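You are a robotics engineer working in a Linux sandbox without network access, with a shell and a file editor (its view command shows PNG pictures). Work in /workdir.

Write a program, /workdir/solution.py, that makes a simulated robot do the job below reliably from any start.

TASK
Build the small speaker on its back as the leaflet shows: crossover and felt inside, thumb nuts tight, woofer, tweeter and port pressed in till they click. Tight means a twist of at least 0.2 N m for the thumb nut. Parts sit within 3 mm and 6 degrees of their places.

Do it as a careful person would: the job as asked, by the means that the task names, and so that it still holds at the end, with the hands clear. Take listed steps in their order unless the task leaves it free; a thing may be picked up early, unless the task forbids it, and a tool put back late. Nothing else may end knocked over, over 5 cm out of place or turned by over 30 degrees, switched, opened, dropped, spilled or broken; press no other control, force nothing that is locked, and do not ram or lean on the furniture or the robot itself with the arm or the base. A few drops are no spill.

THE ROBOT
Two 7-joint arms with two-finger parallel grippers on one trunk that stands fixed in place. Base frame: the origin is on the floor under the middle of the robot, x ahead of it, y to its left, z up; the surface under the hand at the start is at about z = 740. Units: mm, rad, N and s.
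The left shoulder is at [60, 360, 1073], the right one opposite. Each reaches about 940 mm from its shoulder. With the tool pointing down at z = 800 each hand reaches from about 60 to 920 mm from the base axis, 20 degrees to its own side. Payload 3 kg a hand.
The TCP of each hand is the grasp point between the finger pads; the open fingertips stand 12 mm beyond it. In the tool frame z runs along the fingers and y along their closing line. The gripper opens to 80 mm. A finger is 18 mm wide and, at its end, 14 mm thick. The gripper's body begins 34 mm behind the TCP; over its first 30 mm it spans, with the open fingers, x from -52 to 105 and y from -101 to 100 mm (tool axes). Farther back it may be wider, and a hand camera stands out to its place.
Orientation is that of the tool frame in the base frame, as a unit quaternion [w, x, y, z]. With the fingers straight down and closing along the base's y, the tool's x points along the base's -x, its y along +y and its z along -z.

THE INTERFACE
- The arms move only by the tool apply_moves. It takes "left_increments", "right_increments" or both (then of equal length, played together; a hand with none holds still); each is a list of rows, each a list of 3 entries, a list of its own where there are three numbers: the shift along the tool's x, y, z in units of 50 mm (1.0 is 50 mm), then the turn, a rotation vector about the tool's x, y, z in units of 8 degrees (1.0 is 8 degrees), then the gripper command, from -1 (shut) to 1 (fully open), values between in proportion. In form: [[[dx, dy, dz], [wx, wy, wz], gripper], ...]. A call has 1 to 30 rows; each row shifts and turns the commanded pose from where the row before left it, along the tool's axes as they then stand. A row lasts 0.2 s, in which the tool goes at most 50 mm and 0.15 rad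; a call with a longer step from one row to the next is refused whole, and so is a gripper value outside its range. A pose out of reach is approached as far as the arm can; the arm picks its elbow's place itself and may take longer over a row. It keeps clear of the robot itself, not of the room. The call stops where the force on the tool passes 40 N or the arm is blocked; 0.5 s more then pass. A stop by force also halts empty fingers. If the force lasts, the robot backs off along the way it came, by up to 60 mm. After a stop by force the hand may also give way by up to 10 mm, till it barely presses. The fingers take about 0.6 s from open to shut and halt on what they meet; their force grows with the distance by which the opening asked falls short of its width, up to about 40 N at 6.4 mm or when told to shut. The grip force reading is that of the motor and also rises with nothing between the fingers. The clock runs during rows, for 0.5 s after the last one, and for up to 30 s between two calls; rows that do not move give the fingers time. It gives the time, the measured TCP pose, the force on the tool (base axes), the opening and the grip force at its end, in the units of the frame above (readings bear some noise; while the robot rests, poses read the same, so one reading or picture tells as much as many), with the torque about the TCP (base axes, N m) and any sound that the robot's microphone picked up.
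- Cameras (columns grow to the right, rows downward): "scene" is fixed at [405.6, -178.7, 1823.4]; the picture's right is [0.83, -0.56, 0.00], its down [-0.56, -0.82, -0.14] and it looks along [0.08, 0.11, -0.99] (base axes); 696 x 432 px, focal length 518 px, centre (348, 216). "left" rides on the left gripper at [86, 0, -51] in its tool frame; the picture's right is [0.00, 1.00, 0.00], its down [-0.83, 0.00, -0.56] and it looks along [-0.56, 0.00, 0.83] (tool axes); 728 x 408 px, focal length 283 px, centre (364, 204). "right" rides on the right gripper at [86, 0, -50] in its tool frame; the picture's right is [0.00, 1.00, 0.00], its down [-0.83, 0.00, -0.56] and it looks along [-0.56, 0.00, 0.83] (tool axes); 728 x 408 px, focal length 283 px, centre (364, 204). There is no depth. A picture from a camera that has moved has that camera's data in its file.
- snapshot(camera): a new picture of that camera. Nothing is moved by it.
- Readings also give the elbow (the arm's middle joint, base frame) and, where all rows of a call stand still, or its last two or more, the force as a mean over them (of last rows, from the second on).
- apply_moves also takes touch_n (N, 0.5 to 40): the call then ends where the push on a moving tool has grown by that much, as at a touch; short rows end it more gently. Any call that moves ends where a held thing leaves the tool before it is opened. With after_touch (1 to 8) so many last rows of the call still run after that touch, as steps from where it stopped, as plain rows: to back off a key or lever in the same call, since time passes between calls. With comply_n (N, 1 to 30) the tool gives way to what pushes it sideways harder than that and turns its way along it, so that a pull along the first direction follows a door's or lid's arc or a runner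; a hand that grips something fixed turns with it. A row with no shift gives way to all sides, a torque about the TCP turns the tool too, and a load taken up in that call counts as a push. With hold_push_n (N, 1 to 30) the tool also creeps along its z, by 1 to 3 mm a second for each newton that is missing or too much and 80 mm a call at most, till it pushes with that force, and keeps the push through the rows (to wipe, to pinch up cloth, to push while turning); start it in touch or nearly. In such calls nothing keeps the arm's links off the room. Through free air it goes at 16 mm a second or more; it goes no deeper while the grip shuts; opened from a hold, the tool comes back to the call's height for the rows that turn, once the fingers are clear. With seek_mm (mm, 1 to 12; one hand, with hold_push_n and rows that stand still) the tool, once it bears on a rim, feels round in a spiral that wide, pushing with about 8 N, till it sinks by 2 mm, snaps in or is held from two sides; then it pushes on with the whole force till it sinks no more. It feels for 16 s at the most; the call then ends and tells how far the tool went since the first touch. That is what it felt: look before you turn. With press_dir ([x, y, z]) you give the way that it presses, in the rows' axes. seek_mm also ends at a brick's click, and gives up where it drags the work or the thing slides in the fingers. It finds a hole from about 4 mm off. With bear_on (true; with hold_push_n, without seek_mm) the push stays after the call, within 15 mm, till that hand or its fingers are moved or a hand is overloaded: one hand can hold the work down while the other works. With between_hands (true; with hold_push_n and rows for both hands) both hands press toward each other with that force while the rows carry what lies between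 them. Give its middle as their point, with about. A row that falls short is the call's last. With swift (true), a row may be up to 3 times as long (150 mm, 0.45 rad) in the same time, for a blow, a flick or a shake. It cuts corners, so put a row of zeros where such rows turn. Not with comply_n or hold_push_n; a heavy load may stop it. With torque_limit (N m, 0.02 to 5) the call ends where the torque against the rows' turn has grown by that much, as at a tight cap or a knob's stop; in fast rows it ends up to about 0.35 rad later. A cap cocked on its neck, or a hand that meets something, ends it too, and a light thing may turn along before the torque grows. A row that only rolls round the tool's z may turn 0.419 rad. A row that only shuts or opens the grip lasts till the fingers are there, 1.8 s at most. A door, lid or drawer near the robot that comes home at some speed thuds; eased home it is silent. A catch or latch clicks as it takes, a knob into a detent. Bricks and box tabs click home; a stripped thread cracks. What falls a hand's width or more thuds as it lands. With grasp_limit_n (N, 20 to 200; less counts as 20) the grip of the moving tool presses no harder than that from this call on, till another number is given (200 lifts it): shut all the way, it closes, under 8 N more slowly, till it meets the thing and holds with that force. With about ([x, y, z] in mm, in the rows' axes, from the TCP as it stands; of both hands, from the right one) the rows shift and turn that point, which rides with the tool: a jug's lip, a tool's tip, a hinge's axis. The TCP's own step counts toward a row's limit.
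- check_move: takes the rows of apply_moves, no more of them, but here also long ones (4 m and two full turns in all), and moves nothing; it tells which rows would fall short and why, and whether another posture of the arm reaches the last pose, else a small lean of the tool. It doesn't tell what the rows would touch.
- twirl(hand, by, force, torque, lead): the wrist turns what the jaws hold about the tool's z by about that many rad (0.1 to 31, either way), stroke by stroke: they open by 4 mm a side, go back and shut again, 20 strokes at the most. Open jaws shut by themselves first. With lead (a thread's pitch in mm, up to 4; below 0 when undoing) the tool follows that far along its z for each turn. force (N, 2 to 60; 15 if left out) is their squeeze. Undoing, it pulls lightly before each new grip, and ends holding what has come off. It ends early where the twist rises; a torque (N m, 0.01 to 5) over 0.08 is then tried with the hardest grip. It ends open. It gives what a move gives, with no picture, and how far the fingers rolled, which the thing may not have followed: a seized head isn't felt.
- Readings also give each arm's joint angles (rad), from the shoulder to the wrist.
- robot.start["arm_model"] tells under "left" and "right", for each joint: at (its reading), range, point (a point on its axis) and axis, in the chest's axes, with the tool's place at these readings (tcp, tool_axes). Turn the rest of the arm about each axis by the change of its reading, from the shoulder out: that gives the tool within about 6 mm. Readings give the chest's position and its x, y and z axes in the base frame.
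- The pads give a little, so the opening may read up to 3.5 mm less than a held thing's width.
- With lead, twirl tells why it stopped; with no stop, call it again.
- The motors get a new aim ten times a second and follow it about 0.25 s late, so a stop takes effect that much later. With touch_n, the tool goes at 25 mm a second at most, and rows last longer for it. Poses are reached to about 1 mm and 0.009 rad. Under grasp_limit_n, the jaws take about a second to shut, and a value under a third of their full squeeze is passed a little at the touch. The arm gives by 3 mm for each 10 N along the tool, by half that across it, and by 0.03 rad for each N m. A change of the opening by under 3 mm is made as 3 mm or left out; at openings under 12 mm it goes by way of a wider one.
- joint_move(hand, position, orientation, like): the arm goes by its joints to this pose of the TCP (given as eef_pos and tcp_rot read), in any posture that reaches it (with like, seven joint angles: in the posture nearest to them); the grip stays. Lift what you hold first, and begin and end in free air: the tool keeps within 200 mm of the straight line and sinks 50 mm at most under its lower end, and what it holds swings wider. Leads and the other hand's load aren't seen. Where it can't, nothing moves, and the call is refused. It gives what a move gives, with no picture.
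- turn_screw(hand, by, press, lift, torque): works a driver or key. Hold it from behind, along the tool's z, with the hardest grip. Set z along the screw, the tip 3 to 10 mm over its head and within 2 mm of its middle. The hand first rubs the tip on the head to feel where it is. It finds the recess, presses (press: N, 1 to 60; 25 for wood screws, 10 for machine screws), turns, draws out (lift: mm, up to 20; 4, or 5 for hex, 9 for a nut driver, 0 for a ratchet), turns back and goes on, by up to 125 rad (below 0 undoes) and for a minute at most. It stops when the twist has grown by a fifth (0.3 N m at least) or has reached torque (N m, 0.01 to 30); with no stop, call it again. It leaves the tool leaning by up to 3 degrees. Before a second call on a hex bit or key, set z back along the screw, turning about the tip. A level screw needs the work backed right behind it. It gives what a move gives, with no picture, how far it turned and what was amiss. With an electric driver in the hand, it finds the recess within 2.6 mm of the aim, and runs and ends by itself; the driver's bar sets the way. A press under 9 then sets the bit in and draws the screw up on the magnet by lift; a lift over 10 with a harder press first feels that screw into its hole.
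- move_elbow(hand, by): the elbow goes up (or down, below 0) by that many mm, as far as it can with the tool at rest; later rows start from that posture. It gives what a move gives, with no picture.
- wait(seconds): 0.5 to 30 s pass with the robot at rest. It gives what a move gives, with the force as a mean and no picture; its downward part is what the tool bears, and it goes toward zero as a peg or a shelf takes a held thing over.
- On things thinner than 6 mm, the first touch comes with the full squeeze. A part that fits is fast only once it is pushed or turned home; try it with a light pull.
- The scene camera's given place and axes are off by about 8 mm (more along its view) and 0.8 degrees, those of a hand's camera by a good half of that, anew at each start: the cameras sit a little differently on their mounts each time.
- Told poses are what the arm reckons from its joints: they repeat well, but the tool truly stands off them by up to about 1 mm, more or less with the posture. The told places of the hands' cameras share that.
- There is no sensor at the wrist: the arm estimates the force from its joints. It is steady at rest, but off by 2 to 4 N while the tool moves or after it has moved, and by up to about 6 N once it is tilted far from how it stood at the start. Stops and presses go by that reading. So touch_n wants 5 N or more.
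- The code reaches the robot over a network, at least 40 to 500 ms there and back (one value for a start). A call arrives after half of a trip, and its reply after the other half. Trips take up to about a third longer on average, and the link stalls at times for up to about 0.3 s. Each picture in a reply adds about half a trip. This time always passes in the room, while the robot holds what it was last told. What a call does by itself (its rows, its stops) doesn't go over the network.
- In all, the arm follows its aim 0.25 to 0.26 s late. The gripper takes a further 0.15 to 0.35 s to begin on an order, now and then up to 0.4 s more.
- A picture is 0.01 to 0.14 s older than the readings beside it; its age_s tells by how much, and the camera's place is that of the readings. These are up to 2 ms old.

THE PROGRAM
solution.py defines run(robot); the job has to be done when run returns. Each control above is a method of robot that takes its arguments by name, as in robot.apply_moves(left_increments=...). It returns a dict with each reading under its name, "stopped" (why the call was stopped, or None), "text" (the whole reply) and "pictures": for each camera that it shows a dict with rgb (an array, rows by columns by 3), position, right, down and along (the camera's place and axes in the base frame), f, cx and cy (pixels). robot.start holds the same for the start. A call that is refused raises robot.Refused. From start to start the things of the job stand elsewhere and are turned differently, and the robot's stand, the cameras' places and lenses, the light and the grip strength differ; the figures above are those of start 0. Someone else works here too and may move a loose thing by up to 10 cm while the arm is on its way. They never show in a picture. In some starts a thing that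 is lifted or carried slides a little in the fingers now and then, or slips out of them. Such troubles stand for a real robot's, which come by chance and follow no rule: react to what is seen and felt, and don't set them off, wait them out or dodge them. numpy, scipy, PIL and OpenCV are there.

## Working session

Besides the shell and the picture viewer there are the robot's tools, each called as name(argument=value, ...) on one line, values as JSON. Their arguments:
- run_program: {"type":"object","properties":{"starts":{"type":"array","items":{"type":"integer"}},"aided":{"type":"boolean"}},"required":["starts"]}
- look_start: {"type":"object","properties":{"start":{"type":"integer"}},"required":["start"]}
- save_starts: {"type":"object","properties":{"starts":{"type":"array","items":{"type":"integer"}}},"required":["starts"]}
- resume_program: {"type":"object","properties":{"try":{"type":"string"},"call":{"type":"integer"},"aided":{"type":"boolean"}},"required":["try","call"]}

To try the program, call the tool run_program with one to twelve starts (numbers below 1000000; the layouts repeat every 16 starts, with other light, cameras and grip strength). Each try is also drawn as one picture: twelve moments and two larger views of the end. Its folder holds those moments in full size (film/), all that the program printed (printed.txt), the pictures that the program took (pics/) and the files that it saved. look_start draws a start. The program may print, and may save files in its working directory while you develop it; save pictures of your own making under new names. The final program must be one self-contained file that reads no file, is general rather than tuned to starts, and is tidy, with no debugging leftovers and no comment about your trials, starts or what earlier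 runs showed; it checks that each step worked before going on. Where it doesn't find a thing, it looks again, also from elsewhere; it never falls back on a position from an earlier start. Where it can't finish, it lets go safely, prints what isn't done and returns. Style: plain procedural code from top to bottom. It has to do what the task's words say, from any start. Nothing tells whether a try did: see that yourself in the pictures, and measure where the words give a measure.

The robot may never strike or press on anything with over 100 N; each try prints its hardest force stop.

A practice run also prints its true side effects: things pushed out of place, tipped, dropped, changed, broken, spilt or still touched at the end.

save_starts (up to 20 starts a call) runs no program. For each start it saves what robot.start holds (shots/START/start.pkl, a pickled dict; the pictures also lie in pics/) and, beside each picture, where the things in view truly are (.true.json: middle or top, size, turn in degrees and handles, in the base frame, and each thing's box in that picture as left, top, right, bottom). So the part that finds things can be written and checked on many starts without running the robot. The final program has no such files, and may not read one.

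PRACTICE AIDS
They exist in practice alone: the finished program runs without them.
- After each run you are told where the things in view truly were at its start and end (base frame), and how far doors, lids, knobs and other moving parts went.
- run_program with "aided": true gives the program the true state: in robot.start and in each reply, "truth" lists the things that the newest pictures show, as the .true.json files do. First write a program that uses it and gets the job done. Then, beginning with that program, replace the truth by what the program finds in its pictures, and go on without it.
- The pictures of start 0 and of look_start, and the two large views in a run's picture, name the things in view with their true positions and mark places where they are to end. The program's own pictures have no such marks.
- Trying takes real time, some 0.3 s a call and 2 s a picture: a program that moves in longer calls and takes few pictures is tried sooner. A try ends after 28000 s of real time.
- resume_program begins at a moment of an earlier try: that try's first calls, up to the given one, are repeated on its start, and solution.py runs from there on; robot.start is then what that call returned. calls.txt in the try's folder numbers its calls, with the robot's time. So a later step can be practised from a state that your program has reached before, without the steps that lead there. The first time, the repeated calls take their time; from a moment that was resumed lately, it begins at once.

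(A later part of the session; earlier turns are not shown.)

run_program(starts=[32,33,35,36,37,39,41,44], aided=true)

```text
start 32: the program ran to its end; ended at 1644 s after 1552 calls; force stops 0; side effects: none; picture: runs/026_start32/film.png
truly, at the start (base frame, mm): speaker cabinet middle [621.0, -91.0, 789.0], turned -89.0 degrees; crossover board middle [608.0, 63.0, 754.0], turned 95.0 degrees; felt block middle [777.0, 34.0, 753.0], turned -25.0 degrees; baffle board middle [713.0, -259.0, 766.0], turned -102.0 degrees; woofer middle [779.0, -108.0, 759.0], turned -8.0 degrees; tweeter middle [688.0, 144.0, 752.0], turned -95.0 degrees; port tube middle [375.0, 70.0, 758.0], turned 104.0 degrees; thumb nut middle [699.0, 58.0, 747.0], turned 177.0 degrees; thumb nut middle [491.0, -257.0, 747.0], turned -178.0 degrees; thumb nut middle [478.0, -179.0, 747.0], turned -108.0 degrees; thumb nut middle [566.0, -258.0, 747.0], turned 108.0 degrees; metal valve middle [703.0, 245.0, 779.0], turned -90.0 degrees; short glass valve middle [641.0, 305.0, 788.0], turned -90.0 degrees; transformer module middle [765.0, 245.0, 780.0], turned -90.0 degrees; tall glass valve middle [765.0, 305.0, 802.0], turned -90.0 degrees; baffle rest middle [692.0, -255.0, 751.0], turned -102.0 degrees
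truly, at the end (base frame, mm): speaker cabinet middle [611.0, -88.0, 789.0], turned -102.0 degrees; crossover board middle [651.0, -96.0, 770.0], turned -102.0 degrees; felt block middle [561.0, -78.0, 765.0], turned -101.0 degrees; baffle board middle [605.0, -86.0, 822.0], turned -102.0 degrees; woofer middle [779.0, -108.0, 759.0], turned -8.0 degrees; tweeter middle [688.0, 144.0, 752.0], turned -95.0 degrees; port tube middle [375.0, 70.0, 758.0], turned 104.0 degrees; thumb nut middle [696.0, -57.0, 834.0], turned -174.0 degrees; thumb nut middle [677.0, -149.0, 834.0], turned -142.0 degrees; thumb nut middle [478.0, -179.0, 747.0], turned -108.0 degrees; thumb nut middle [533.0, -24.0, 834.0], turned 119.0 degrees; control knob middle [572.0, 375.0, 754.0], turned -90.0 degrees; control knob middle [572.0, 328.0, 754.0], turned -90.0 degrees; short glass valve middle [641.0, 305.0, 788.0], turned -90.0 degrees; control knob middle [572.0, 281.0, 754.0], turned -90.0 degrees; lamp lens middle [572.0, 234.0, 754.0], turned -90.0 degrees
crossover: a move of the left hand ended early: stopped in row 5 (left hand): the held thing left the tool; the commanded pose is now the measured one
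crossover: the crossover is not where it was
crossover: a move of the right hand ended early: stopped in row 5 (right hand): the held thing left the tool; the commanded pose is now the measured one
baffle: the cabinet is not where it was
thumb nut 3 tight: the nut does not seat
thumb nut 3 tight: the nut does not seat
thumb nut 3 tight: the nut does not seat
thumb nut 3 tight: the nut does not seat
Not done: thumb nut 3 tight, thumb nut 4 on its stud, thumb nut 4 tight, port, woofer, tweeter

start 33: the program ran to its end; ended at 1073 s after 685 calls; force stops 0; side effects: none; picture: runs/026_start33/film.png
truly, at the start (base frame, mm): speaker cabinet middle [725.0, -220.0, 789.0], turned -91.0 degrees; crossover board middle [500.0, -131.0, 754.0], turned -111.0 degrees; felt block middle [848.0, -83.0, 753.0], turned -93.0 degrees; baffle board middle [773.0, -375.0, 766.0], turned -87.0 degrees; woofer middle [741.0, -36.0, 759.0], turned 60.0 degrees; tweeter middle [744.0, 56.0, 752.0], turned 80.0 degrees; port tube middle [592.0, 65.0, 758.0], turned 73.0 degrees; thumb nut middle [881.0, 53.0, 747.0], turned 37.0 degrees; thumb nut middle [577.0, -182.0, 747.0], turned -57.0 degrees; thumb nut middle [830.0, -485.0, 747.0], turned -113.0 degrees; thumb nut middle [536.0, -281.0, 747.0], turned -15.0 degrees; baffle rest middle [752.0, -376.0, 751.0], turned -87.0 degrees; lamp lens middle [672.0, 134.0, 754.0], turned -90.0 degrees; control knob middle [672.0, 181.0, 754.0], turned -90.0 degrees; control knob middle [672.0, 228.0, 754.0], turned -90.0 degrees; short glass valve middle [741.0, 205.0, 788.0], turned -90.0 degrees
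truly, at the end (base frame, mm): speaker cabinet middle [731.0, -140.0, 789.0], turned -150.0 degrees; crossover board middle [751.0, -175.0, 770.0], turned -150.0 degrees; felt block middle [706.0, -98.0, 765.0], turned -150.0 degrees; baffle board middle [728.0, -135.0, 822.0], turned -150.0 degrees; woofer middle [766.0, -19.0, 759.0], turned 64.0 degrees; tweeter middle [744.0, 56.0, 752.0], turned 80.0 degrees; port tube middle [592.0, 65.0, 758.0], turned 73.0 degrees; thumb nut middle [881.0, 53.0, 747.0], turned 37.0 degrees; thumb nut middle [728.0, -39.0, 834.0], turned 119.0 degrees; thumb nut middle [810.0, -183.0, 834.0], turned -43.0 degrees; thumb nut middle [728.0, -230.0, 834.0], turned -15.0 degrees; control knob middle [672.0, 275.0, 754.0], turned -90.0 degrees; control knob middle [672.0, 228.0, 754.0], turned -90.0 degrees; baffle rest middle [752.0, -376.0, 751.0], turned -87.0 degrees; control knob middle [672.0, 181.0, 754.0], turned -90.0 degrees; short glass valve middle [741.0, 205.0, 788.0], turned -90.0 degrees
baffle: the baffle is not where it was
thumb nut 4 on its stud: the left hand met something on its way down
thumb nut 4 on its stud: the woofer is not where it was
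thumb nut 4 on its stud: the woofer is not where it was
thumb nut 4 on its stud: the woofer is not where it was
Not done: thumb nut 4 on its stud, thumb nut 4 tight, port, woofer, tweeter

start 35: the program ran to its end; ended at 422 s after 214 calls; force stops 0; side effects: none; picture: runs/026_start35/film.png
truly, at the start (base frame, mm): speaker cabinet middle [782.0, -142.0, 789.0], turned 74.0 degrees; crossover board middle [867.0, 5.0, 754.0], turned -108.0 degrees; felt block middle [568.0, -18.0, 753.0], turned -88.0 degrees; baffle board middle [782.0, -316.0, 766.0], turned -91.0 degrees; woofer middle [680.0, 96.0, 759.0], turned 10.0 degrees; tweeter middle [773.0, 104.0, 752.0], turned -50.0 degrees; port tube middle [556.0, -121.0, 758.0], turned 68.0 degrees; thumb nut middle [519.0, 72.0, 747.0], turned 9.0 degrees; thumb nut middle [736.0, 8.0, 747.0], turned -153.0 degrees; thumb nut middle [643.0, -315.0, 747.0], turned 44.0 degrees; thumb nut middle [578.0, -378.0, 747.0], turned -93.0 degrees; short glass valve middle [741.0, 255.0, 788.0], turned -90.0 degrees; control knob middle [672.0, 231.0, 754.0], turned -90.0 degrees; lamp lens middle [672.0, 184.0, 754.0], turned -90.0 degrees; control knob middle [672.0, 278.0, 754.0], turned -90.0 degrees; control knob middle [672.0, 325.0, 754.0], turned -90.0 degrees
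truly, at the end (base frame, mm): speaker cabinet middle [681.0, -143.0, 789.0], turned 74.0 degrees; crossover board middle [642.0, -132.0, 770.0], turned -106.0 degrees; felt block middle [725.0, -156.0, 769.0], turned -107.0 degrees; baffle board middle [782.0, -316.0, 766.0], turned -91.0 degrees; woofer middle [682.0, 96.0, 759.0], turned 9.0 degrees; tweeter middle [773.0, 104.0, 752.0], turned -50.0 degrees; port tube middle [461.0, -145.0, 758.0], turned 68.0 degrees; thumb nut middle [519.0, 72.0, 747.0], turned 9.0 degrees; thumb nut middle [736.0, 8.0, 747.0], turned -153.0 degrees; thumb nut middle [643.0, -315.0, 747.0], turned 44.0 degrees; thumb nut middle [578.0, -378.0, 747.0], turned -93.0 degrees; control knob middle [672.0, 325.0, 754.0], turned -90.0 degrees; control knob middle [672.0, 278.0, 754.0], turned -90.0 degrees; control knob middle [672.0, 231.0, 754.0], turned -90.0 degrees; short glass valve middle [741.0, 255.0, 788.0], turned -90.0 degrees; lamp lens middle [672.0, 184.0, 754.0], turned -90.0 degrees
crossover: the crossover met something on its way down
felt: the cabinet is not where it was
felt: the cabinet is not where it was
felt: the felt was not found
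felt: the felt was not found
Not done: felt, baffle, thumb nut 1 on its stud, thumb nut 1 tight, thumb nut 2 on its stud, thumb nut 2 tight, thumb nut 3 on its stud, thumb nut 3 tight, thumb nut 4 on its stud, thumb nut 4 tight, port, woofer, tweeter

start 36: the program ran to its end; ended at 948 s after 531 calls; force stops 0; side effects: none; picture: runs/026_start36/film.png
truly, at the start (base frame, mm): speaker cabinet middle [643.0, -86.0, 789.0], turned -85.0 degrees; crossover board middle [795.0, -139.0, 754.0], turned -100.0 degrees; felt block middle [718.0, 126.0, 753.0], turned -162.0 degrees; baffle board middle [591.0, -308.0, 766.0], turned -85.0 degrees; woofer middle [435.0, 44.0, 759.0], turned -49.0 degrees; tweeter middle [625.0, 104.0, 752.0], turned -32.0 degrees; port tube middle [698.0, 49.0, 758.0], turned 72.0 degrees; thumb nut middle [542.0, -202.0, 747.0], turned -136.0 degrees; thumb nut middle [787.0, 12.0, 747.0], turned 137.0 degrees; thumb nut middle [409.0, -174.0, 747.0], turned -169.0 degrees; thumb nut middle [459.0, -37.0, 747.0], turned 14.0 degrees; short glass valve middle [641.0, 305.0, 788.0], turned -90.0 degrees; baffle rest middle [570.0, -310.0, 751.0], turned -85.0 degrees; metal valve middle [703.0, 245.0, 779.0], turned -90.0 degrees; tall glass valve middle [765.0, 305.0, 802.0], turned -90.0 degrees; transformer module middle [703.0, 305.0, 775.0], turned -90.0 degrees
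truly, at the end (base frame, mm): speaker cabinet middle [641.0, -87.0, 789.0], turned -85.0 degrees; crossover board middle [681.0, -84.0, 770.0], turned -86.0 degrees; felt block middle [590.0, -91.0, 765.0], turned -85.0 degrees; baffle board middle [634.0, -87.0, 822.0], turned -86.0 degrees; woofer middle [435.0, 44.0, 759.0], turned -49.0 degrees; tweeter middle [625.0, 104.0, 752.0], turned -32.0 degrees; port tube middle [698.0, 49.0, 758.0], turned 72.0 degrees; thumb nut middle [714.0, -34.0, 834.0], turned -92.0 degrees; thumb nut middle [787.0, 12.0, 747.0], turned 137.0 degrees; thumb nut middle [721.0, -127.0, 834.0], turned -148.0 degrees; thumb nut middle [548.0, -47.0, 834.0], turned 95.0 degrees; baffle rest middle [570.0, -310.0, 751.0], turned -85.0 degrees; control knob middle [572.0, 375.0, 754.0], turned -90.0 degrees; control knob middle [572.0, 328.0, 754.0], turned -90.0 degrees; short glass valve middle [641.0, 305.0, 788.0], turned -90.0 degrees; control knob middle [572.0, 281.0, 754.0], turned -90.0 degrees
crossover: a move of the right hand ended early: stopped in row 7 (right hand): the held thing left the tool; the commanded pose is now the measured one
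thumb nut 1 on its stud: the nut is not where it was
thumb nut 4 on its stud: a move of the right hand ended early: stopped in row 13 (right hand): the arm was blocked (forearm on something outside); the commanded pose is now the measured one
thumb nut 4 on its stud: a move of the right hand ended early: stopped in row 2 (right hand): the arm was blocked; the commanded pose is now the measured one
thumb nut 4 on its stud: the left elbow met something
thumb nut 4 on its stud: a move of the right hand ended early: stopped in row 1 (right hand): the arm was blocked (forearm on something outside); the commanded pose is now the measured one
Not done: thumb nut 4 on its stud, thumb nut 4 tight, port, woofer, tweeter

start 37: the program ran to its end; ended at 280 s after 142 calls; force stops 0; side effects: none; picture: runs/026_start37/film.png
truly, at the start (base frame, mm): speaker cabinet middle [679.0, -117.0, 789.0], turned -96.0 degrees; crossover board middle [488.0, 18.0, 754.0], turned -119.0 degrees; felt block middle [710.0, 99.0, 753.0], turned 174.0 degrees; baffle board middle [642.0, -293.0, 766.0], turned -91.0 degrees; woofer middle [597.0, 120.0, 759.0], turned -95.0 degrees; tweeter middle [810.0, 97.0, 752.0], turned 166.0 degrees; port tube middle [449.0, -155.0, 758.0], turned -29.0 degrees; thumb nut middle [562.0, -1.0, 747.0], turned 31.0 degrees; thumb nut middle [780.0, -2.0, 747.0], turned 85.0 degrees; thumb nut middle [378.0, -235.0, 747.0], turned 170.0 degrees; thumb nut middle [509.0, -177.0, 747.0], turned 131.0 degrees; short glass valve middle [641.0, 305.0, 788.0], turned -90.0 degrees; metal valve middle [703.0, 245.0, 779.0], turned -90.0 degrees; lamp lens middle [572.0, 234.0, 754.0], turned -90.0 degrees; transformer module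 middle [765.0, 245.0, 780.0], turned -90.0 degrees; tall glass valve middle [765.0, 305.0, 802.0], turned -90.0 degrees
truly, at the end (base frame, mm): speaker cabinet middle [679.0, -117.0, 789.0], turned -96.0 degrees; crossover board middle [688.0, -123.0, 770.0], turned -96.0 degrees; felt block middle [710.0, 99.0, 753.0], turned 174.0 degrees; baffle board middle [642.0, -293.0, 766.0], turned -91.0 degrees; woofer middle [597.0, 120.0, 759.0], turned -95.0 degrees; tweeter middle [810.0, 97.0, 752.0], turned 166.0 degrees; port tube middle [449.0, -155.0, 758.0], turned -29.0 degrees; thumb nut middle [562.0, -1.0, 747.0], turned 31.0 degrees; thumb nut middle [780.0, -2.0, 747.0], turned 85.0 degrees; thumb nut middle [378.0, -235.0, 747.0], turned 170.0 degrees; thumb nut middle [509.0, -177.0, 747.0], turned 131.0 degrees; control knob middle [572.0, 375.0, 754.0], turned -90.0 degrees; control knob middle [572.0, 328.0, 754.0], turned -90.0 degrees; baffle rest middle [621.0, -293.0, 751.0], turned -91.0 degrees; short glass valve middle [641.0, 305.0, 788.0], turned -90.0 degrees; control knob middle [572.0, 281.0, 754.0], turned -90.0 degrees
crossover: a move of the right hand ended early: stopped in row 5 (right hand): the held thing left the tool; the commanded pose is now the measured one
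crossover: a move of the right hand ended early: stopped in row 7 (right hand): the held thing left the tool; the commanded pose is now the measured one
crossover: the crossover was not found
crossover: the crossover was not found
Not done: crossover, felt, baffle, thumb nut 1 on its stud, thumb nut 1 tight, thumb nut 2 on its stud, thumb nut 2 tight, thumb nut 3 on its stud, thumb nut 3 tight, thumb nut 4 on its stud, thumb nut 4 tight, port, woofer, tweeter

start 39: the program ran to its end; ended at 1175 s after 703 calls; force stops 0; side effects: none; picture: runs/026_start39/film.png
truly, at the start (base frame, mm): speaker cabinet middle [673.0, -61.0, 789.0], turned -82.0 degrees; crossover board middle [437.0, -50.0, 754.0], turned 80.0 degrees; felt block middle [918.0, 185.0, 753.0], turned 72.0 degrees; baffle board middle [596.0, -235.0, 766.0], turned -89.0 degrees; woofer middle [725.0, 80.0, 759.0], turned 51.0 degrees; tweeter middle [519.0, -6.0, 752.0], turned -109.0 degrees; port tube middle [440.0, 116.0, 758.0], turned 91.0 degrees; thumb nut middle [459.0, 68.0, 747.0], turned 108.0 degrees; thumb nut middle [601.0, 105.0, 747.0], turned -140.0 degrees; thumb nut middle [754.0, -308.0, 747.0], turned -116.0 degrees; thumb nut middle [678.0, -415.0, 747.0], turned -22.0 degrees; short glass valve middle [641.0, 305.0, 788.0], turned -90.0 degrees; metal valve middle [703.0, 245.0, 779.0], turned -90.0 degrees; transformer module middle [703.0, 305.0, 775.0], turned -90.0 degrees; control knob middle [572.0, 281.0, 754.0], turned -90.0 degrees; short glass valve middle [703.0, 365.0, 788.0], turned -90.0 degrees
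truly, at the end (base frame, mm): speaker cabinet middle [667.0, -53.0, 789.0], turned -90.0 degrees; crossover board middle [707.0, -53.0, 770.0], turned 90.0 degrees; felt block middle [615.0, -52.0, 765.0], turned 90.0 degrees; baffle board middle [661.0, -53.0, 822.0], turned -90.0 degrees; woofer middle [725.0, 80.0, 759.0], turned 51.0 degrees; tweeter middle [519.0, -6.0, 752.0], turned -109.0 degrees; port tube middle [440.0, 116.0, 758.0], turned 91.0 degrees; thumb nut middle [445.0, 75.0, 752.0], turned 65.0 degrees; thumb nut middle [744.0, -101.0, 834.0], turned -112.0 degrees; thumb nut middle [579.0, -6.0, 834.0], turned -60.0 degrees; thumb nut middle [745.0, -7.0, 834.0], turned 41.0 degrees; control knob middle [572.0, 375.0, 754.0], turned -90.0 degrees; baffle rest middle [574.0, -236.0, 751.0], turned -89.0 degrees; control knob middle [572.0, 328.0, 754.0], turned -90.0 degrees; short glass valve middle [641.0, 305.0, 788.0], turned -90.0 degrees; control knob middle [572.0, 281.0, 754.0], turned -90.0 degrees
felt: the left hand met something on its way down
felt: the left hand met something on its way down
felt: the felt slid in the fingers
thumb nut 1 on its stud: the nut is not where it was
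thumb nut 1 on its stud: a move of the right hand ended early: stopped in row 5 (right hand): the held thing left the tool; the commanded pose is now the measured one
thumb nut 4 on its stud: a move of the right hand ended early: stopped in row 4 (right hand): the held thing left the tool; the commanded pose is now the measured one
thumb nut 4 on its stud: the nut is not where it was
thumb nut 4 on its stud: the nut is not where it was
thumb nut 4 on its stud: the nut is not where it was
Not done: thumb nut 4 on its stud, thumb nut 4 tight, port, woofer, tweeter

start 41: the program ran to its end; ended at 1694 s after 1214 calls; force stops 0; side effects: none; picture: runs/026_start41/film.png
truly, at the start (base frame, mm): speaker cabinet middle [637.0, -109.0, 789.0], turned -88.0 degrees; crossover board middle [473.0, -139.0, 754.0], turned 80.0 degrees; felt block middle [562.0, 50.0, 753.0], turned 156.0 degrees; baffle board middle [686.0, -306.0, 766.0], turned -90.0 degrees; woofer middle [769.0, 56.0, 759.0], turned -74.0 degrees; tweeter middle [823.0, 164.0, 752.0], turned -136.0 degrees; port tube middle [450.0, 47.0, 758.0], turned 4.0 degrees; thumb nut middle [779.0, -119.0, 747.0], turned 152.0 degrees; thumb nut middle [675.0, 49.0, 747.0], turned -10.0 degrees; thumb nut middle [468.0, -286.0, 747.0], turned -61.0 degrees; thumb nut middle [764.0, -208.0, 747.0], turned -31.0 degrees; baffle rest middle [665.0, -306.0, 751.0], turned -90.0 degrees; short glass valve middle [641.0, 305.0, 788.0], turned -90.0 degrees; metal valve middle [703.0, 245.0, 779.0], turned -90.0 degrees; tall glass valve middle [765.0, 305.0, 802.0], turned -90.0 degrees; transformer module middle [703.0, 305.0, 775.0], turned -90.0 degrees
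truly, at the end (base frame, mm): speaker cabinet middle [641.0, -100.0, 789.0], turned -100.0 degrees; baffle board middle [635.0, -99.0, 822.0], turned -100.0 degrees; woofer middle [592.0, -91.0, 816.0], turned -113.0 degrees; tweeter middle [656.0, 94.0, 752.0], turned -136.0 degrees; port tube middle [647.0, -101.0, 817.0], turned -43.0 degrees; thumb nut middle [545.0, -132.0, 834.0], turned -106.0 degrees; thumb nut middle [561.0, -39.0, 834.0], turned 109.0 degrees; thumb nut middle [709.0, -160.0, 834.0], turned -19.0 degrees; thumb nut middle [725.0, -67.0, 834.0], turned 48.0 degrees; control knob middle [572.0, 375.0, 754.0], turned -90.0 degrees; control knob middle [572.0, 328.0, 754.0], turned -90.0 degrees; short glass valve middle [641.0, 305.0, 788.0], turned -90.0 degrees; control knob middle [572.0, 281.0, 754.0], turned -90.0 degrees; lamp lens middle [572.0, 234.0, 754.0], turned -90.0 degrees; baffle rest middle [665.0, -306.0, 751.0], turned -90.0 degrees; short glass valve middle [703.0, 365.0, 788.0], turned -90.0 degrees
crossover: the crossover is not where it was
felt: a move of the right hand ended early: stopped in row 6 (right hand): the held thing left the tool; the commanded pose is now the measured one
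baffle: the cabinet is not where it was
woofer: the woofer met something on its way down
tweeter: the tweeter is not where it was
tweeter: the tweeter is not where it was
tweeter: the tweeter is not where it was
tweeter: the tweeter is not where it was
Not done: tweeter

start 44: the program ran to its end; ended at 1281 s after 703 calls; force stops 0; side effects: none; picture: runs/026_start44/film.png
truly, at the start (base frame, mm): speaker cabinet middle [665.0, -125.0, 789.0], turned -90.0 degrees; crossover board middle [426.0, 12.0, 754.0], turned -139.0 degrees; felt block middle [568.0, 28.0, 753.0], turned -84.0 degrees; baffle board middle [699.0, -303.0, 766.0], turned -103.0 degrees; woofer middle [688.0, 95.0, 759.0], turned -50.0 degrees; tweeter middle [913.0, 114.0, 752.0], turned -144.0 degrees; port tube middle [772.0, 22.0, 758.0], turned 25.0 degrees; thumb nut middle [578.0, -309.0, 747.0], turned 80.0 degrees; thumb nut middle [496.0, -158.0, 747.0], turned 160.0 degrees; thumb nut middle [533.0, -308.0, 747.0], turned -164.0 degrees; thumb nut middle [469.0, -248.0, 747.0], turned 178.0 degrees; metal valve middle [703.0, 195.0, 779.0], turned -90.0 degrees; short glass valve middle [641.0, 255.0, 788.0], turned -90.0 degrees; tall glass valve middle [765.0, 255.0, 802.0], turned -90.0 degrees; transformer module middle [765.0, 195.0, 780.0], turned -90.0 degrees; transformer module middle [703.0, 255.0, 775.0], turned -90.0 degrees
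truly, at the end (base frame, mm): speaker cabinet middle [659.0, -128.0, 789.0], turned -89.0 degrees; baffle board middle [654.0, -127.0, 822.0], turned -89.0 degrees; woofer middle [610.0, -128.0, 816.0], turned -89.0 degrees; tweeter middle [712.0, -126.0, 823.0], turned -178.0 degrees; port tube middle [666.0, -127.0, 817.0], turned -49.0 degrees; thumb nut middle [735.0, -79.0, 834.0], turned 140.0 degrees; thumb nut middle [738.0, -173.0, 834.0], turned -145.0 degrees; thumb nut middle [572.0, -177.0, 834.0], turned -95.0 degrees; thumb nut middle [569.0, -83.0, 834.0], turned -134.0 degrees; control knob middle [572.0, 325.0, 754.0], turned -90.0 degrees; control knob middle [572.0, 278.0, 754.0], turned -90.0 degrees; short glass valve middle [641.0, 255.0, 788.0], turned -90.0 degrees; control knob middle [572.0, 231.0, 754.0], turned -90.0 degrees; baffle rest middle [678.0, -298.0, 751.0], turned -103.0 degrees; short glass valve middle [703.0, 315.0, 788.0], turned -90.0 degrees; lamp lens middle [572.0, 184.0, 754.0], turned -90.0 degrees
felt: the felt is not where it was
felt: the felt is not where it was
felt: the felt is not where it was
The speaker is built.
```

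```bash
cd /workdir && for s in 32 33 35 36; do echo "== $s"; grep "SLID\|MOVED\|TROUBLE\|ELBOW\|EXTRA" runs/026_start$s/log.txt | grep -v "left the tool; the commanded pose is now the measured one'\]$" | sed -e 's/; the commanded pose is now the measured one//' -e 's/  */ /g' -e 's/a move of the//' | cut -c1-175 | head -38; done
```

```text
== 32
 63.8 TROUBLE crossover  left hand ended early: stopped in row 5 (left hand): the held thing left the tool 
 111.4 MOVED crossover board [607. 66. 754.] -> [563. 21. 754.] yaw 87.0 88.0 tilt 0 hands [606.5 67.4 795.2] [ 441. -319.3 1040.5]
 111.4 TROUBLE crossover the crossover is not where it was 
 206.5 MOVED crossover board [520. 95. 883.] -> [553. 36. 754.] yaw 118.0 113.0 tilt 0 hands [ 430.1 379.7 1050.2] [561.9 -5.9 949.9]
 206.5 TROUBLE crossover  right hand ended early: stopped in row 5 (right hand): the held thing left the tool 
 264.8 SLID crossover board [ 1.7 1. 0.1 -0.6 0. ] tilt 0.0 at [ 616.1 -107.4 991.4 89.6 0.2 -0. ]
 353.3 SLID felt block [-1.4 -1.4 -0.5 -0.6 0. ] tilt 0.0 at [571.7 -90.7 878.2 0.2 0. -0.2]
 390.1 TROUBLE baffle the cabinet is not where it was 
 401.1 SLID baffle board [ 0.4 0.1 1.9 -0.2 0. ] tilt 0.0 at [ 724. -261.3 768.7 78.3 0. 0. ]
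 508.2 SLID thumb nut [-0.3 1.3 -0.2 -7.9 2. ] tilt 2.0 at [ 697.8 -135.4 854.2 99.8 0. -0.2]
 649.8 SLID thumb nut [-0.7 -0.8 0.2 -9. 0. ] tilt 0.0 at [ 565.8 -257.3 900.6 29.9 0.2 0.2]
 953.1 MOVED thumb nut [536. -38. 834.] -> [ 691. -150. 834.] yaw 123.0 -138.0 tilt 0 hands [ 431.2 379.9 1049.7] [ 617.4 -112.6 989.9]
 953.1 MOVED thumb nut [699. 58. 892.] -> [536. -38. 834.] yaw 178.0 123.0 tilt 0 hands [ 431.2 379.9 1049.7] [ 617.4 -112.6 989.9]
 956.4 MOVED thumb nut [ 617. -113. 983.] -> [ 691. -150. 834.] yaw -117.0 -138.0 tilt 0 hands [ 430.4 379.9 1050.2] [699.8 -55.3 901.4]
1396.9 TROUBLE thumb nut 3 tight the nut does not seat 
1419.3 ELBOW [-39.1, -401.2, 1381.1] [ 410.4 -319.6 1041.8 0. -0.3 0.1]
1479.5 TROUBLE thumb nut 3 tight the nut does not seat 
1560.1 TROUBLE thumb nut 3 tight the nut does not seat 
1638.9 TROUBLE thumb nut 3 tight the nut does not seat 
== 33
 160.9 TROUBLE baffle the baffle is not where it was 
 248.3 SLID baffle board [-0.3 -0.5 -2.6 -0.4 0. ] tilt 0.0 at [ 735.6 -216.1 821.8 -90.6 0.1 0.1]
 467.0 MOVED thumb nut [520. -85. 893.] -> [ 804. -265. 834.] yaw -39.0 41.0 tilt 0 hands [ 429.9 380.4 1050.1] [ 728.3 -230.9 992.1]
 714.8 MOVED thumb nut [ 611. -402. 893.] -> [ 798. -274. 834.] yaw -53.0 37.0 tilt 0 hands [ 430.1 380.3 1050.1] [ 729.3 -237.2 989.9]
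 720.8 MOVED thumb nut [ 727. -238. 982.] -> [ 798. -274. 834.] yaw 52.0 37.0 tilt 0 hands [ 430.1 380.2 1050.2] [ 810.3 -179.2 899.5]
 853.9 MOVED felt block [ 679. -210. 765.] -> [ 678. -202. 765.] yaw -98.0 -102.0 tilt 0 hands [ 430.1 379.9 1050.2] [ 811. -182.3 842.1]
 853.9 MOVED baffle board [ 722. -217. 822.] -> [ 720. -211. 822.] yaw -99.0 -102.0 tilt 0 hands [ 430.1 379.9 1050.2] [ 811. -182.3 842.1]
 853.9 MOVED thumb nut [ 647. -157. 834.] -> [ 648. -147. 834.] yaw 170.0 167.0 tilt 0 hands [ 430.1 379.9 1050.2] [ 811. -182.3 842.1]
 853.9 MOVED thumb nut [ 797. -275. 834.] -> [ 791. -274. 834.] yaw 36.0 33.0 tilt 0 hands [ 430.1 379.9 1050.2] [ 811. -182.3 842.1]
 855.2 MOVED speaker cabinet [ 725. -212. 789.] -> [ 723. -206. 790.] yaw -102.0 -106.0 tilt 0 hands [ 430. 379.9 1050.3] [ 810.6 -181.9 842.1]
 855.2 MOVED felt block [ 678. -202. 765.] -> [ 676. -193. 765.] yaw -102.0 -106.0 tilt 0 hands [ 430. 379.9 1050.3] [ 810.6 -181.9 842.1]
 855.2 MOVED baffle board [ 720. -211. 822.] -> [ 718. -205. 822.] yaw -102.0 -106.0 tilt 0 hands [ 430. 379.9 1050.3] [ 810.6 -181.9 842.1]
 855.2 MOVED thumb nut [ 648. -147. 834.] -> [ 651. -137. 834.] yaw 167.0 163.0 tilt 0 hands [ 430. 379.9 1050.3] [ 810.6 -181.9 842.1]
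 855.2 MOVED thumb nut [ 791. -274. 834.] -> [ 785. -272. 834.] yaw 33.0 29.0 tilt 0 hands [ 430. 379.9 1050.3] [ 810.6 -181.9 842.1]
 856.7 MOVED thumb nut [ 651. -137. 834.] -> [ 653. -129. 834.] yaw 163.0 160.0 tilt 0 hands [ 430.1 379.9 1050.3] [ 810.7 -182.1 842.1]
 858.1 MOVED speaker cabinet [ 723. -202. 790.] -> [ 721. -194. 789.] yaw -109.0 -113.0 tilt 0 hands [ 430. 379.9 1050.2] [ 810.7 -181. 842.2]
 858.1 MOVED crossover board [ 761. -215. 770.] -> [ 758. -209. 770.] yaw -108.0 -113.0 tilt 0 hands [ 430. 379.9 1050.2] [ 810.7 -181. 842.2]
 858.1 MOVED felt block [ 676. -187. 765.] -> [ 676. -175. 765.] yaw -108.0 -113.0 tilt 0 hands [ 430. 379.9 1050.2] [ 810.7 -181. 842.2]
 858.1 MOVED baffle board [ 717. -201. 822.] -> [ 716. -192. 822.] yaw -109.0 -113.0 tilt 0 hands [ 430. 379.9 1050.2] [ 810.7 -181. 842.2]
 858.1 MOVED thumb nut [ 653. -129. 834.] -> [ 658. -115. 834.] yaw 160.0 156.0 tilt 0 hands [ 430. 379.9 1050.2] [ 810.7 -181. 842.2]
 858.1 MOVED thumb nut [ 781. -271. 834.] -> [ 773. -267. 834.] yaw 26.0 22.0 tilt 0 hands [ 430. 379.9 1050.2] [ 810.7 -181. 842.2]
 859.4 MOVED thumb nut [ 658. -115. 834.] -> [ 661. -109. 834.] yaw 156.0 153.0 tilt 0 hands [ 430.1 379.9 1050.2] [ 810.7 -181.4 842.2]
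 861.9 MOVED speaker cabinet [ 721. -188. 789.] -> [ 720. -181. 789.] yaw -117.0 -122.0 tilt 0 hands [ 430. 379.9 1050.3] [ 810.5 -181.5 842.1]
 861.9 MOVED felt block [ 677. -167. 765.] -> [ 678. -157. 765.] yaw -117.0 -121.0 tilt 0 hands [ 430. 379.9 1050.3] [ 810.5 -181.5 842.1]
 861.9 MOVED baffle board [ 715. -186. 822.] -> [ 715. -179. 822.] yaw -117.0 -121.0 tilt 0 hands [ 430. 379.9 1050.3] [ 810.5 -181.5 842.1]
 861.9 MOVED thumb nut [ 663. -106. 834.] -> [669. -95. 834.] yaw 152.0 147.0 tilt 0 hands [ 430. 379.9 1050.3] [ 810.5 -181.5 842.1]
 861.9 MOVED thumb nut [ 767. -266. 834.] -> [ 762. -262. 834.] yaw 18.0 14.0 tilt 0 hands [ 430. 379.9 1050.3] [ 810.5 -181.5 842.1]
 880.1 MOVED speaker cabinet [ 721. -178. 789.] -> [ 721. -171. 790.] yaw -125.0 -129.0 tilt 0 hands [ 430.1 379.9 1050.3] [ 810.9 -181.9 842. ]
 880.1 MOVED felt block [ 680. -151. 765.] -> [ 682. -141. 765.] yaw -124.0 -128.0 tilt 0 hands [ 430.1 379.9 1050.3] [ 810.9 -181.9 842. ]
 880.1 MOVED baffle board [ 716. -175. 822.] -> [ 716. -168. 822.] yaw -125.0 -129.0 tilt 0 hands [ 430.1 379.9 1050.3] [ 810.9 -181.9 842. ]
 880.1 MOVED thumb nut [674. -89. 834.] -> [682. -79. 834.] yaw 144.0 140.0 tilt 0 hands [ 430.1 379.9 1050.3] [ 810.9 -181.9 842. ]
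 880.1 MOVED thumb nut [ 757. -260. 834.] -> [ 752. -256. 834.] yaw 10.0 6.0 tilt 0 hands [ 430.1 379.9 1050.3] [ 810.9 -181.9 842. ]
 881.4 MOVED speaker cabinet [ 721. -171. 790.] -> [ 722. -165. 789.] yaw -129.0 -133.0 tilt 0 hands [ 430.1 379.9 1050.2] [ 810.5 -182. 842.1]
 881.4 MOVED felt block [ 682. -141. 765.] -> [ 686. -132. 765.] yaw -128.0 -133.0 tilt 0 hands [ 430.1 379.9 1050.2] [ 810.5 -182. 842.1]
 881.4 MOVED baffle board [ 716. -168. 822.] -> [ 718. -161. 822.] yaw -129.0 -133.0 tilt 0 hands [ 430.1 379.9 1050.2] [ 810.5 -182. 842.1]
 881.4 MOVED thumb nut [682. -79. 834.] -> [690. -69. 834.] yaw 140.0 136.0 tilt 0 hands [ 430.1 379.9 1050.2] [ 810.5 -182. 842.1]
 881.4 MOVED thumb nut [ 752. -256. 834.] -> [ 746. -252. 834.] yaw 6.0 2.0 tilt 0 hands [ 430.1 379.9 1050.2] [ 810.5 -182. 842.1]
 882.7 MOVED speaker cabinet [ 722. -165. 789.] -> [ 724. -157. 789.] yaw -133.0 -138.0 tilt 0 hands [ 430.1 379.9 1050.2] [ 810.7 -181.5 842.1]
== 35
 108.1 MOVED speaker cabinet [ 781. -142. 789.] -> [ 681. -143. 789.] yaw 74.0 74.0 tilt 0 hands [ 430.2 380. 1050.1] [ 597.6 -118.9 813.6]
 137.8 EXTRA left ['the left forearm leant on something, up to 29 N']
 139.0 EXTRA left ['the left forearm leant on something, up to 32 N', 'hardest press of base, trunk or arm so far: 32 N']
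 141.6 EXTRA left ['the left forearm leant on something, up to 28 N', 'hardest press of base, trunk or arm so far: 32 N']
 156.7 TROUBLE crossover the crossover met something on its way down 
 268.3 TROUBLE felt the cabinet is not where it was 
 302.6 ELBOW [-40.9, -403.8, 1381.0] [ 409.1 -319.6 1039.2 0.1 0.2 -0.2]
 351.6 TROUBLE felt the cabinet is not where it was 
 378.6 TROUBLE felt the felt was not found 
 411.5 TROUBLE felt the felt was not found 
== 36
 95.4 MOVED crossover board [518. 99. 754.] -> [518. 81. 754.] yaw -85.0 -78.0 tilt 0 hands [ 430. 379.7 1049.9] [513.7 99. 901.9]
 95.4 TROUBLE crossover  right hand ended early: stopped in row 7 (right hand): the held thing left the tool 
 99.0 ELBOW [-4.0, -413.0, 1389.1] [ 439.5 -319.8 1039.6 -0.1 -0.3 0.1]
 315.7 MOVED thumb nut [ 409. -174. 747.] -> [ 346. -235. 747.] yaw -169.0 -164.0 tilt 0 hands [ 430.2 380.2 1050.1] [ 407.9 -176.9 784.5]
 315.7 TROUBLE thumb nut 1 on its stud the nut is not where it was 
 378.9 SLID thumb nut [ -0.3 -0.2 0.7 -25. 1. ] tilt 1.0 at [ 636. -107.8 991.4 99.8 0.1 -0.1]
 378.9 MOVED thumb nut [ 347. -234. 893.] -> [459. -37. 747.] yaw -164.0 14.0 tilt 0 hands [ 429.7 380. 1050.2] [ 636. -107.8 991.4]
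 574.6 SLID thumb nut [ 0.2 -0.3 -0.3 -11.9 0. ] tilt 0.0 at [549.8 -46.1 847.1 100.1 0.1 -0.1]
 751.4 MOVED thumb nut [ 638. -106. 983.] -> [ 723. -127. 834.] yaw -58.0 -148.0 tilt 0 hands [ 429.7 379.9 1050.2] [714.5 -34.5 901.1]
 919.5 ELBOW [22.0, -422.9, 1390.9] [ 456.2 -301.4 1034.8 1.1 -0. 0.1]
 919.5 EXTRA right ['the right forearm leant on something, up to 57 N', 'stops so far: 1', 'stopped in row 13 (right hand): the arm was blocked (forearm on something outside)'
 919.5 TROUBLE thumb nut 4 on its stud  right hand ended early: stopped in row 13 (right hand): the arm was blocked (forearm on something outside) 
 921.0 ELBOW [4.2, -431.0, 1386.9] [ 444. -315.3 1039.7 0.3 0.1 0. ]
 921.0 EXTRA right ['the right forearm leant on something, up to 36 N', 'stops so far: 2', 'stopped in row 2 (right hand): the arm was blocked']
 921.0 TROUBLE thumb nut 4 on its stud  right hand ended early: stopped in row 2 (right hand): the arm was blocked 
 922.0 ELBOW [4.2, -431.0, 1386.9] [ 444.3 -315. 1039.5 0.3 0.1 0. ]
 922.0 EXTRA left ['the right forearm leant on something, up to 4 N', 'stops so far: 2']
 924.2 ELBOW [4.2, -431.0, 1386.9] [ 444.3 -314.9 1039.6 0.3 0.1 0. ]
 924.2 EXTRA left ['stops so far: 2']
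 925.5 ELBOW [4.2, -431.0, 1386.9] [ 444.5 -314.9 1039.5 0.3 0.1 0. ]
 925.5 EXTRA left ['the right forearm leant on something, up to 9 N', 'stops so far: 2']
 928.4 ELBOW [4.2, -431.0, 1386.9] [ 444.2 -315. 1039.6 0.3 0.2 0. ]
 928.4 EXTRA left ['stops so far: 2']
 929.8 ELBOW [4.2, -431.0, 1386.9] [ 444.4 -314.9 1039.5 0.3 0.1 0. ]
 929.8 EXTRA left ['the right forearm leant on something, up to 12 N', 'stops so far: 3', 'stopped (right hand): the arm was blocked (forearm on something outside)']
 929.8 TROUBLE thumb nut 4 on its stud the left elbow met something 
 930.8 ELBOW [4.2, -431.0, 1386.9] [ 444.4 -315. 1039.5 0.3 0.1 0. ]
 930.8 EXTRA left ['stops so far: 3']
 933.3 ELBOW [4.2, -431.0, 1386.9] [ 444.2 -314.9 1039.6 0.3 0.1 0. ]
 933.3 EXTRA left ['stops so far: 3']
 934.5 ELBOW [4.2, -431.0, 1386.9] [ 444.4 -314.9 1039.5 0.3 0.1 0. ]
 934.5 EXTRA left ['stops so far: 3']
 937.4 ELBOW [4.2, -431.0, 1386.9] [ 444.2 -314.9 1039.6 0.3 0.2 0. ]
 937.4 EXTRA left ['stops so far: 3']
 938.6 ELBOW [4.2, -431.0, 1386.9] [ 444.4 -315.1 1039.5 0.3 0.1 0. ]
 938.6 EXTRA left ['the right forearm leant on something, up to 5 N', 'stops so far: 3']
 942.2 ELBOW [4.2, -431.0, 1386.9] [ 444.4 -315.1 1039.4 0.3 0.1 0. ]
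 942.2 EXTRA left ['stops so far: 3']
```

```bash
cd /workdir && wc -l *.py && cat build.sh
```

```text
   298 a_base.py
    64 aid.py
   202 b_see.py
    59 ba.py
   178 c_plan.py
   454 d_work.py
    17 data.py
    59 det.py
    46 e1.py
    16 e2.py
    27 e3.py
    26 e4.py
    61 head.py
    35 lib.py
   141 per.py
    61 plan.py
     9 show.py
  1190 solution.py
    18 tools.py
    65 vis.py
    58 z_dev.py
  3084 total
#!/bin/bash
# ./build.sh [extra.py] -> dev build ; ./build.sh final -> stripped
if [ "$1" = final ]; then cat a_base.py b_see.py c_plan.py d_work.py | grep -v '#dev$' > solution.py
else cat a_base.py b_see.py c_plan.py d_work.py z_dev.py $1 > solution.py; fi
python -m pyflakes solution.py 2>/dev/null || python -m py_compile solution.py; wc -l solution.py
```

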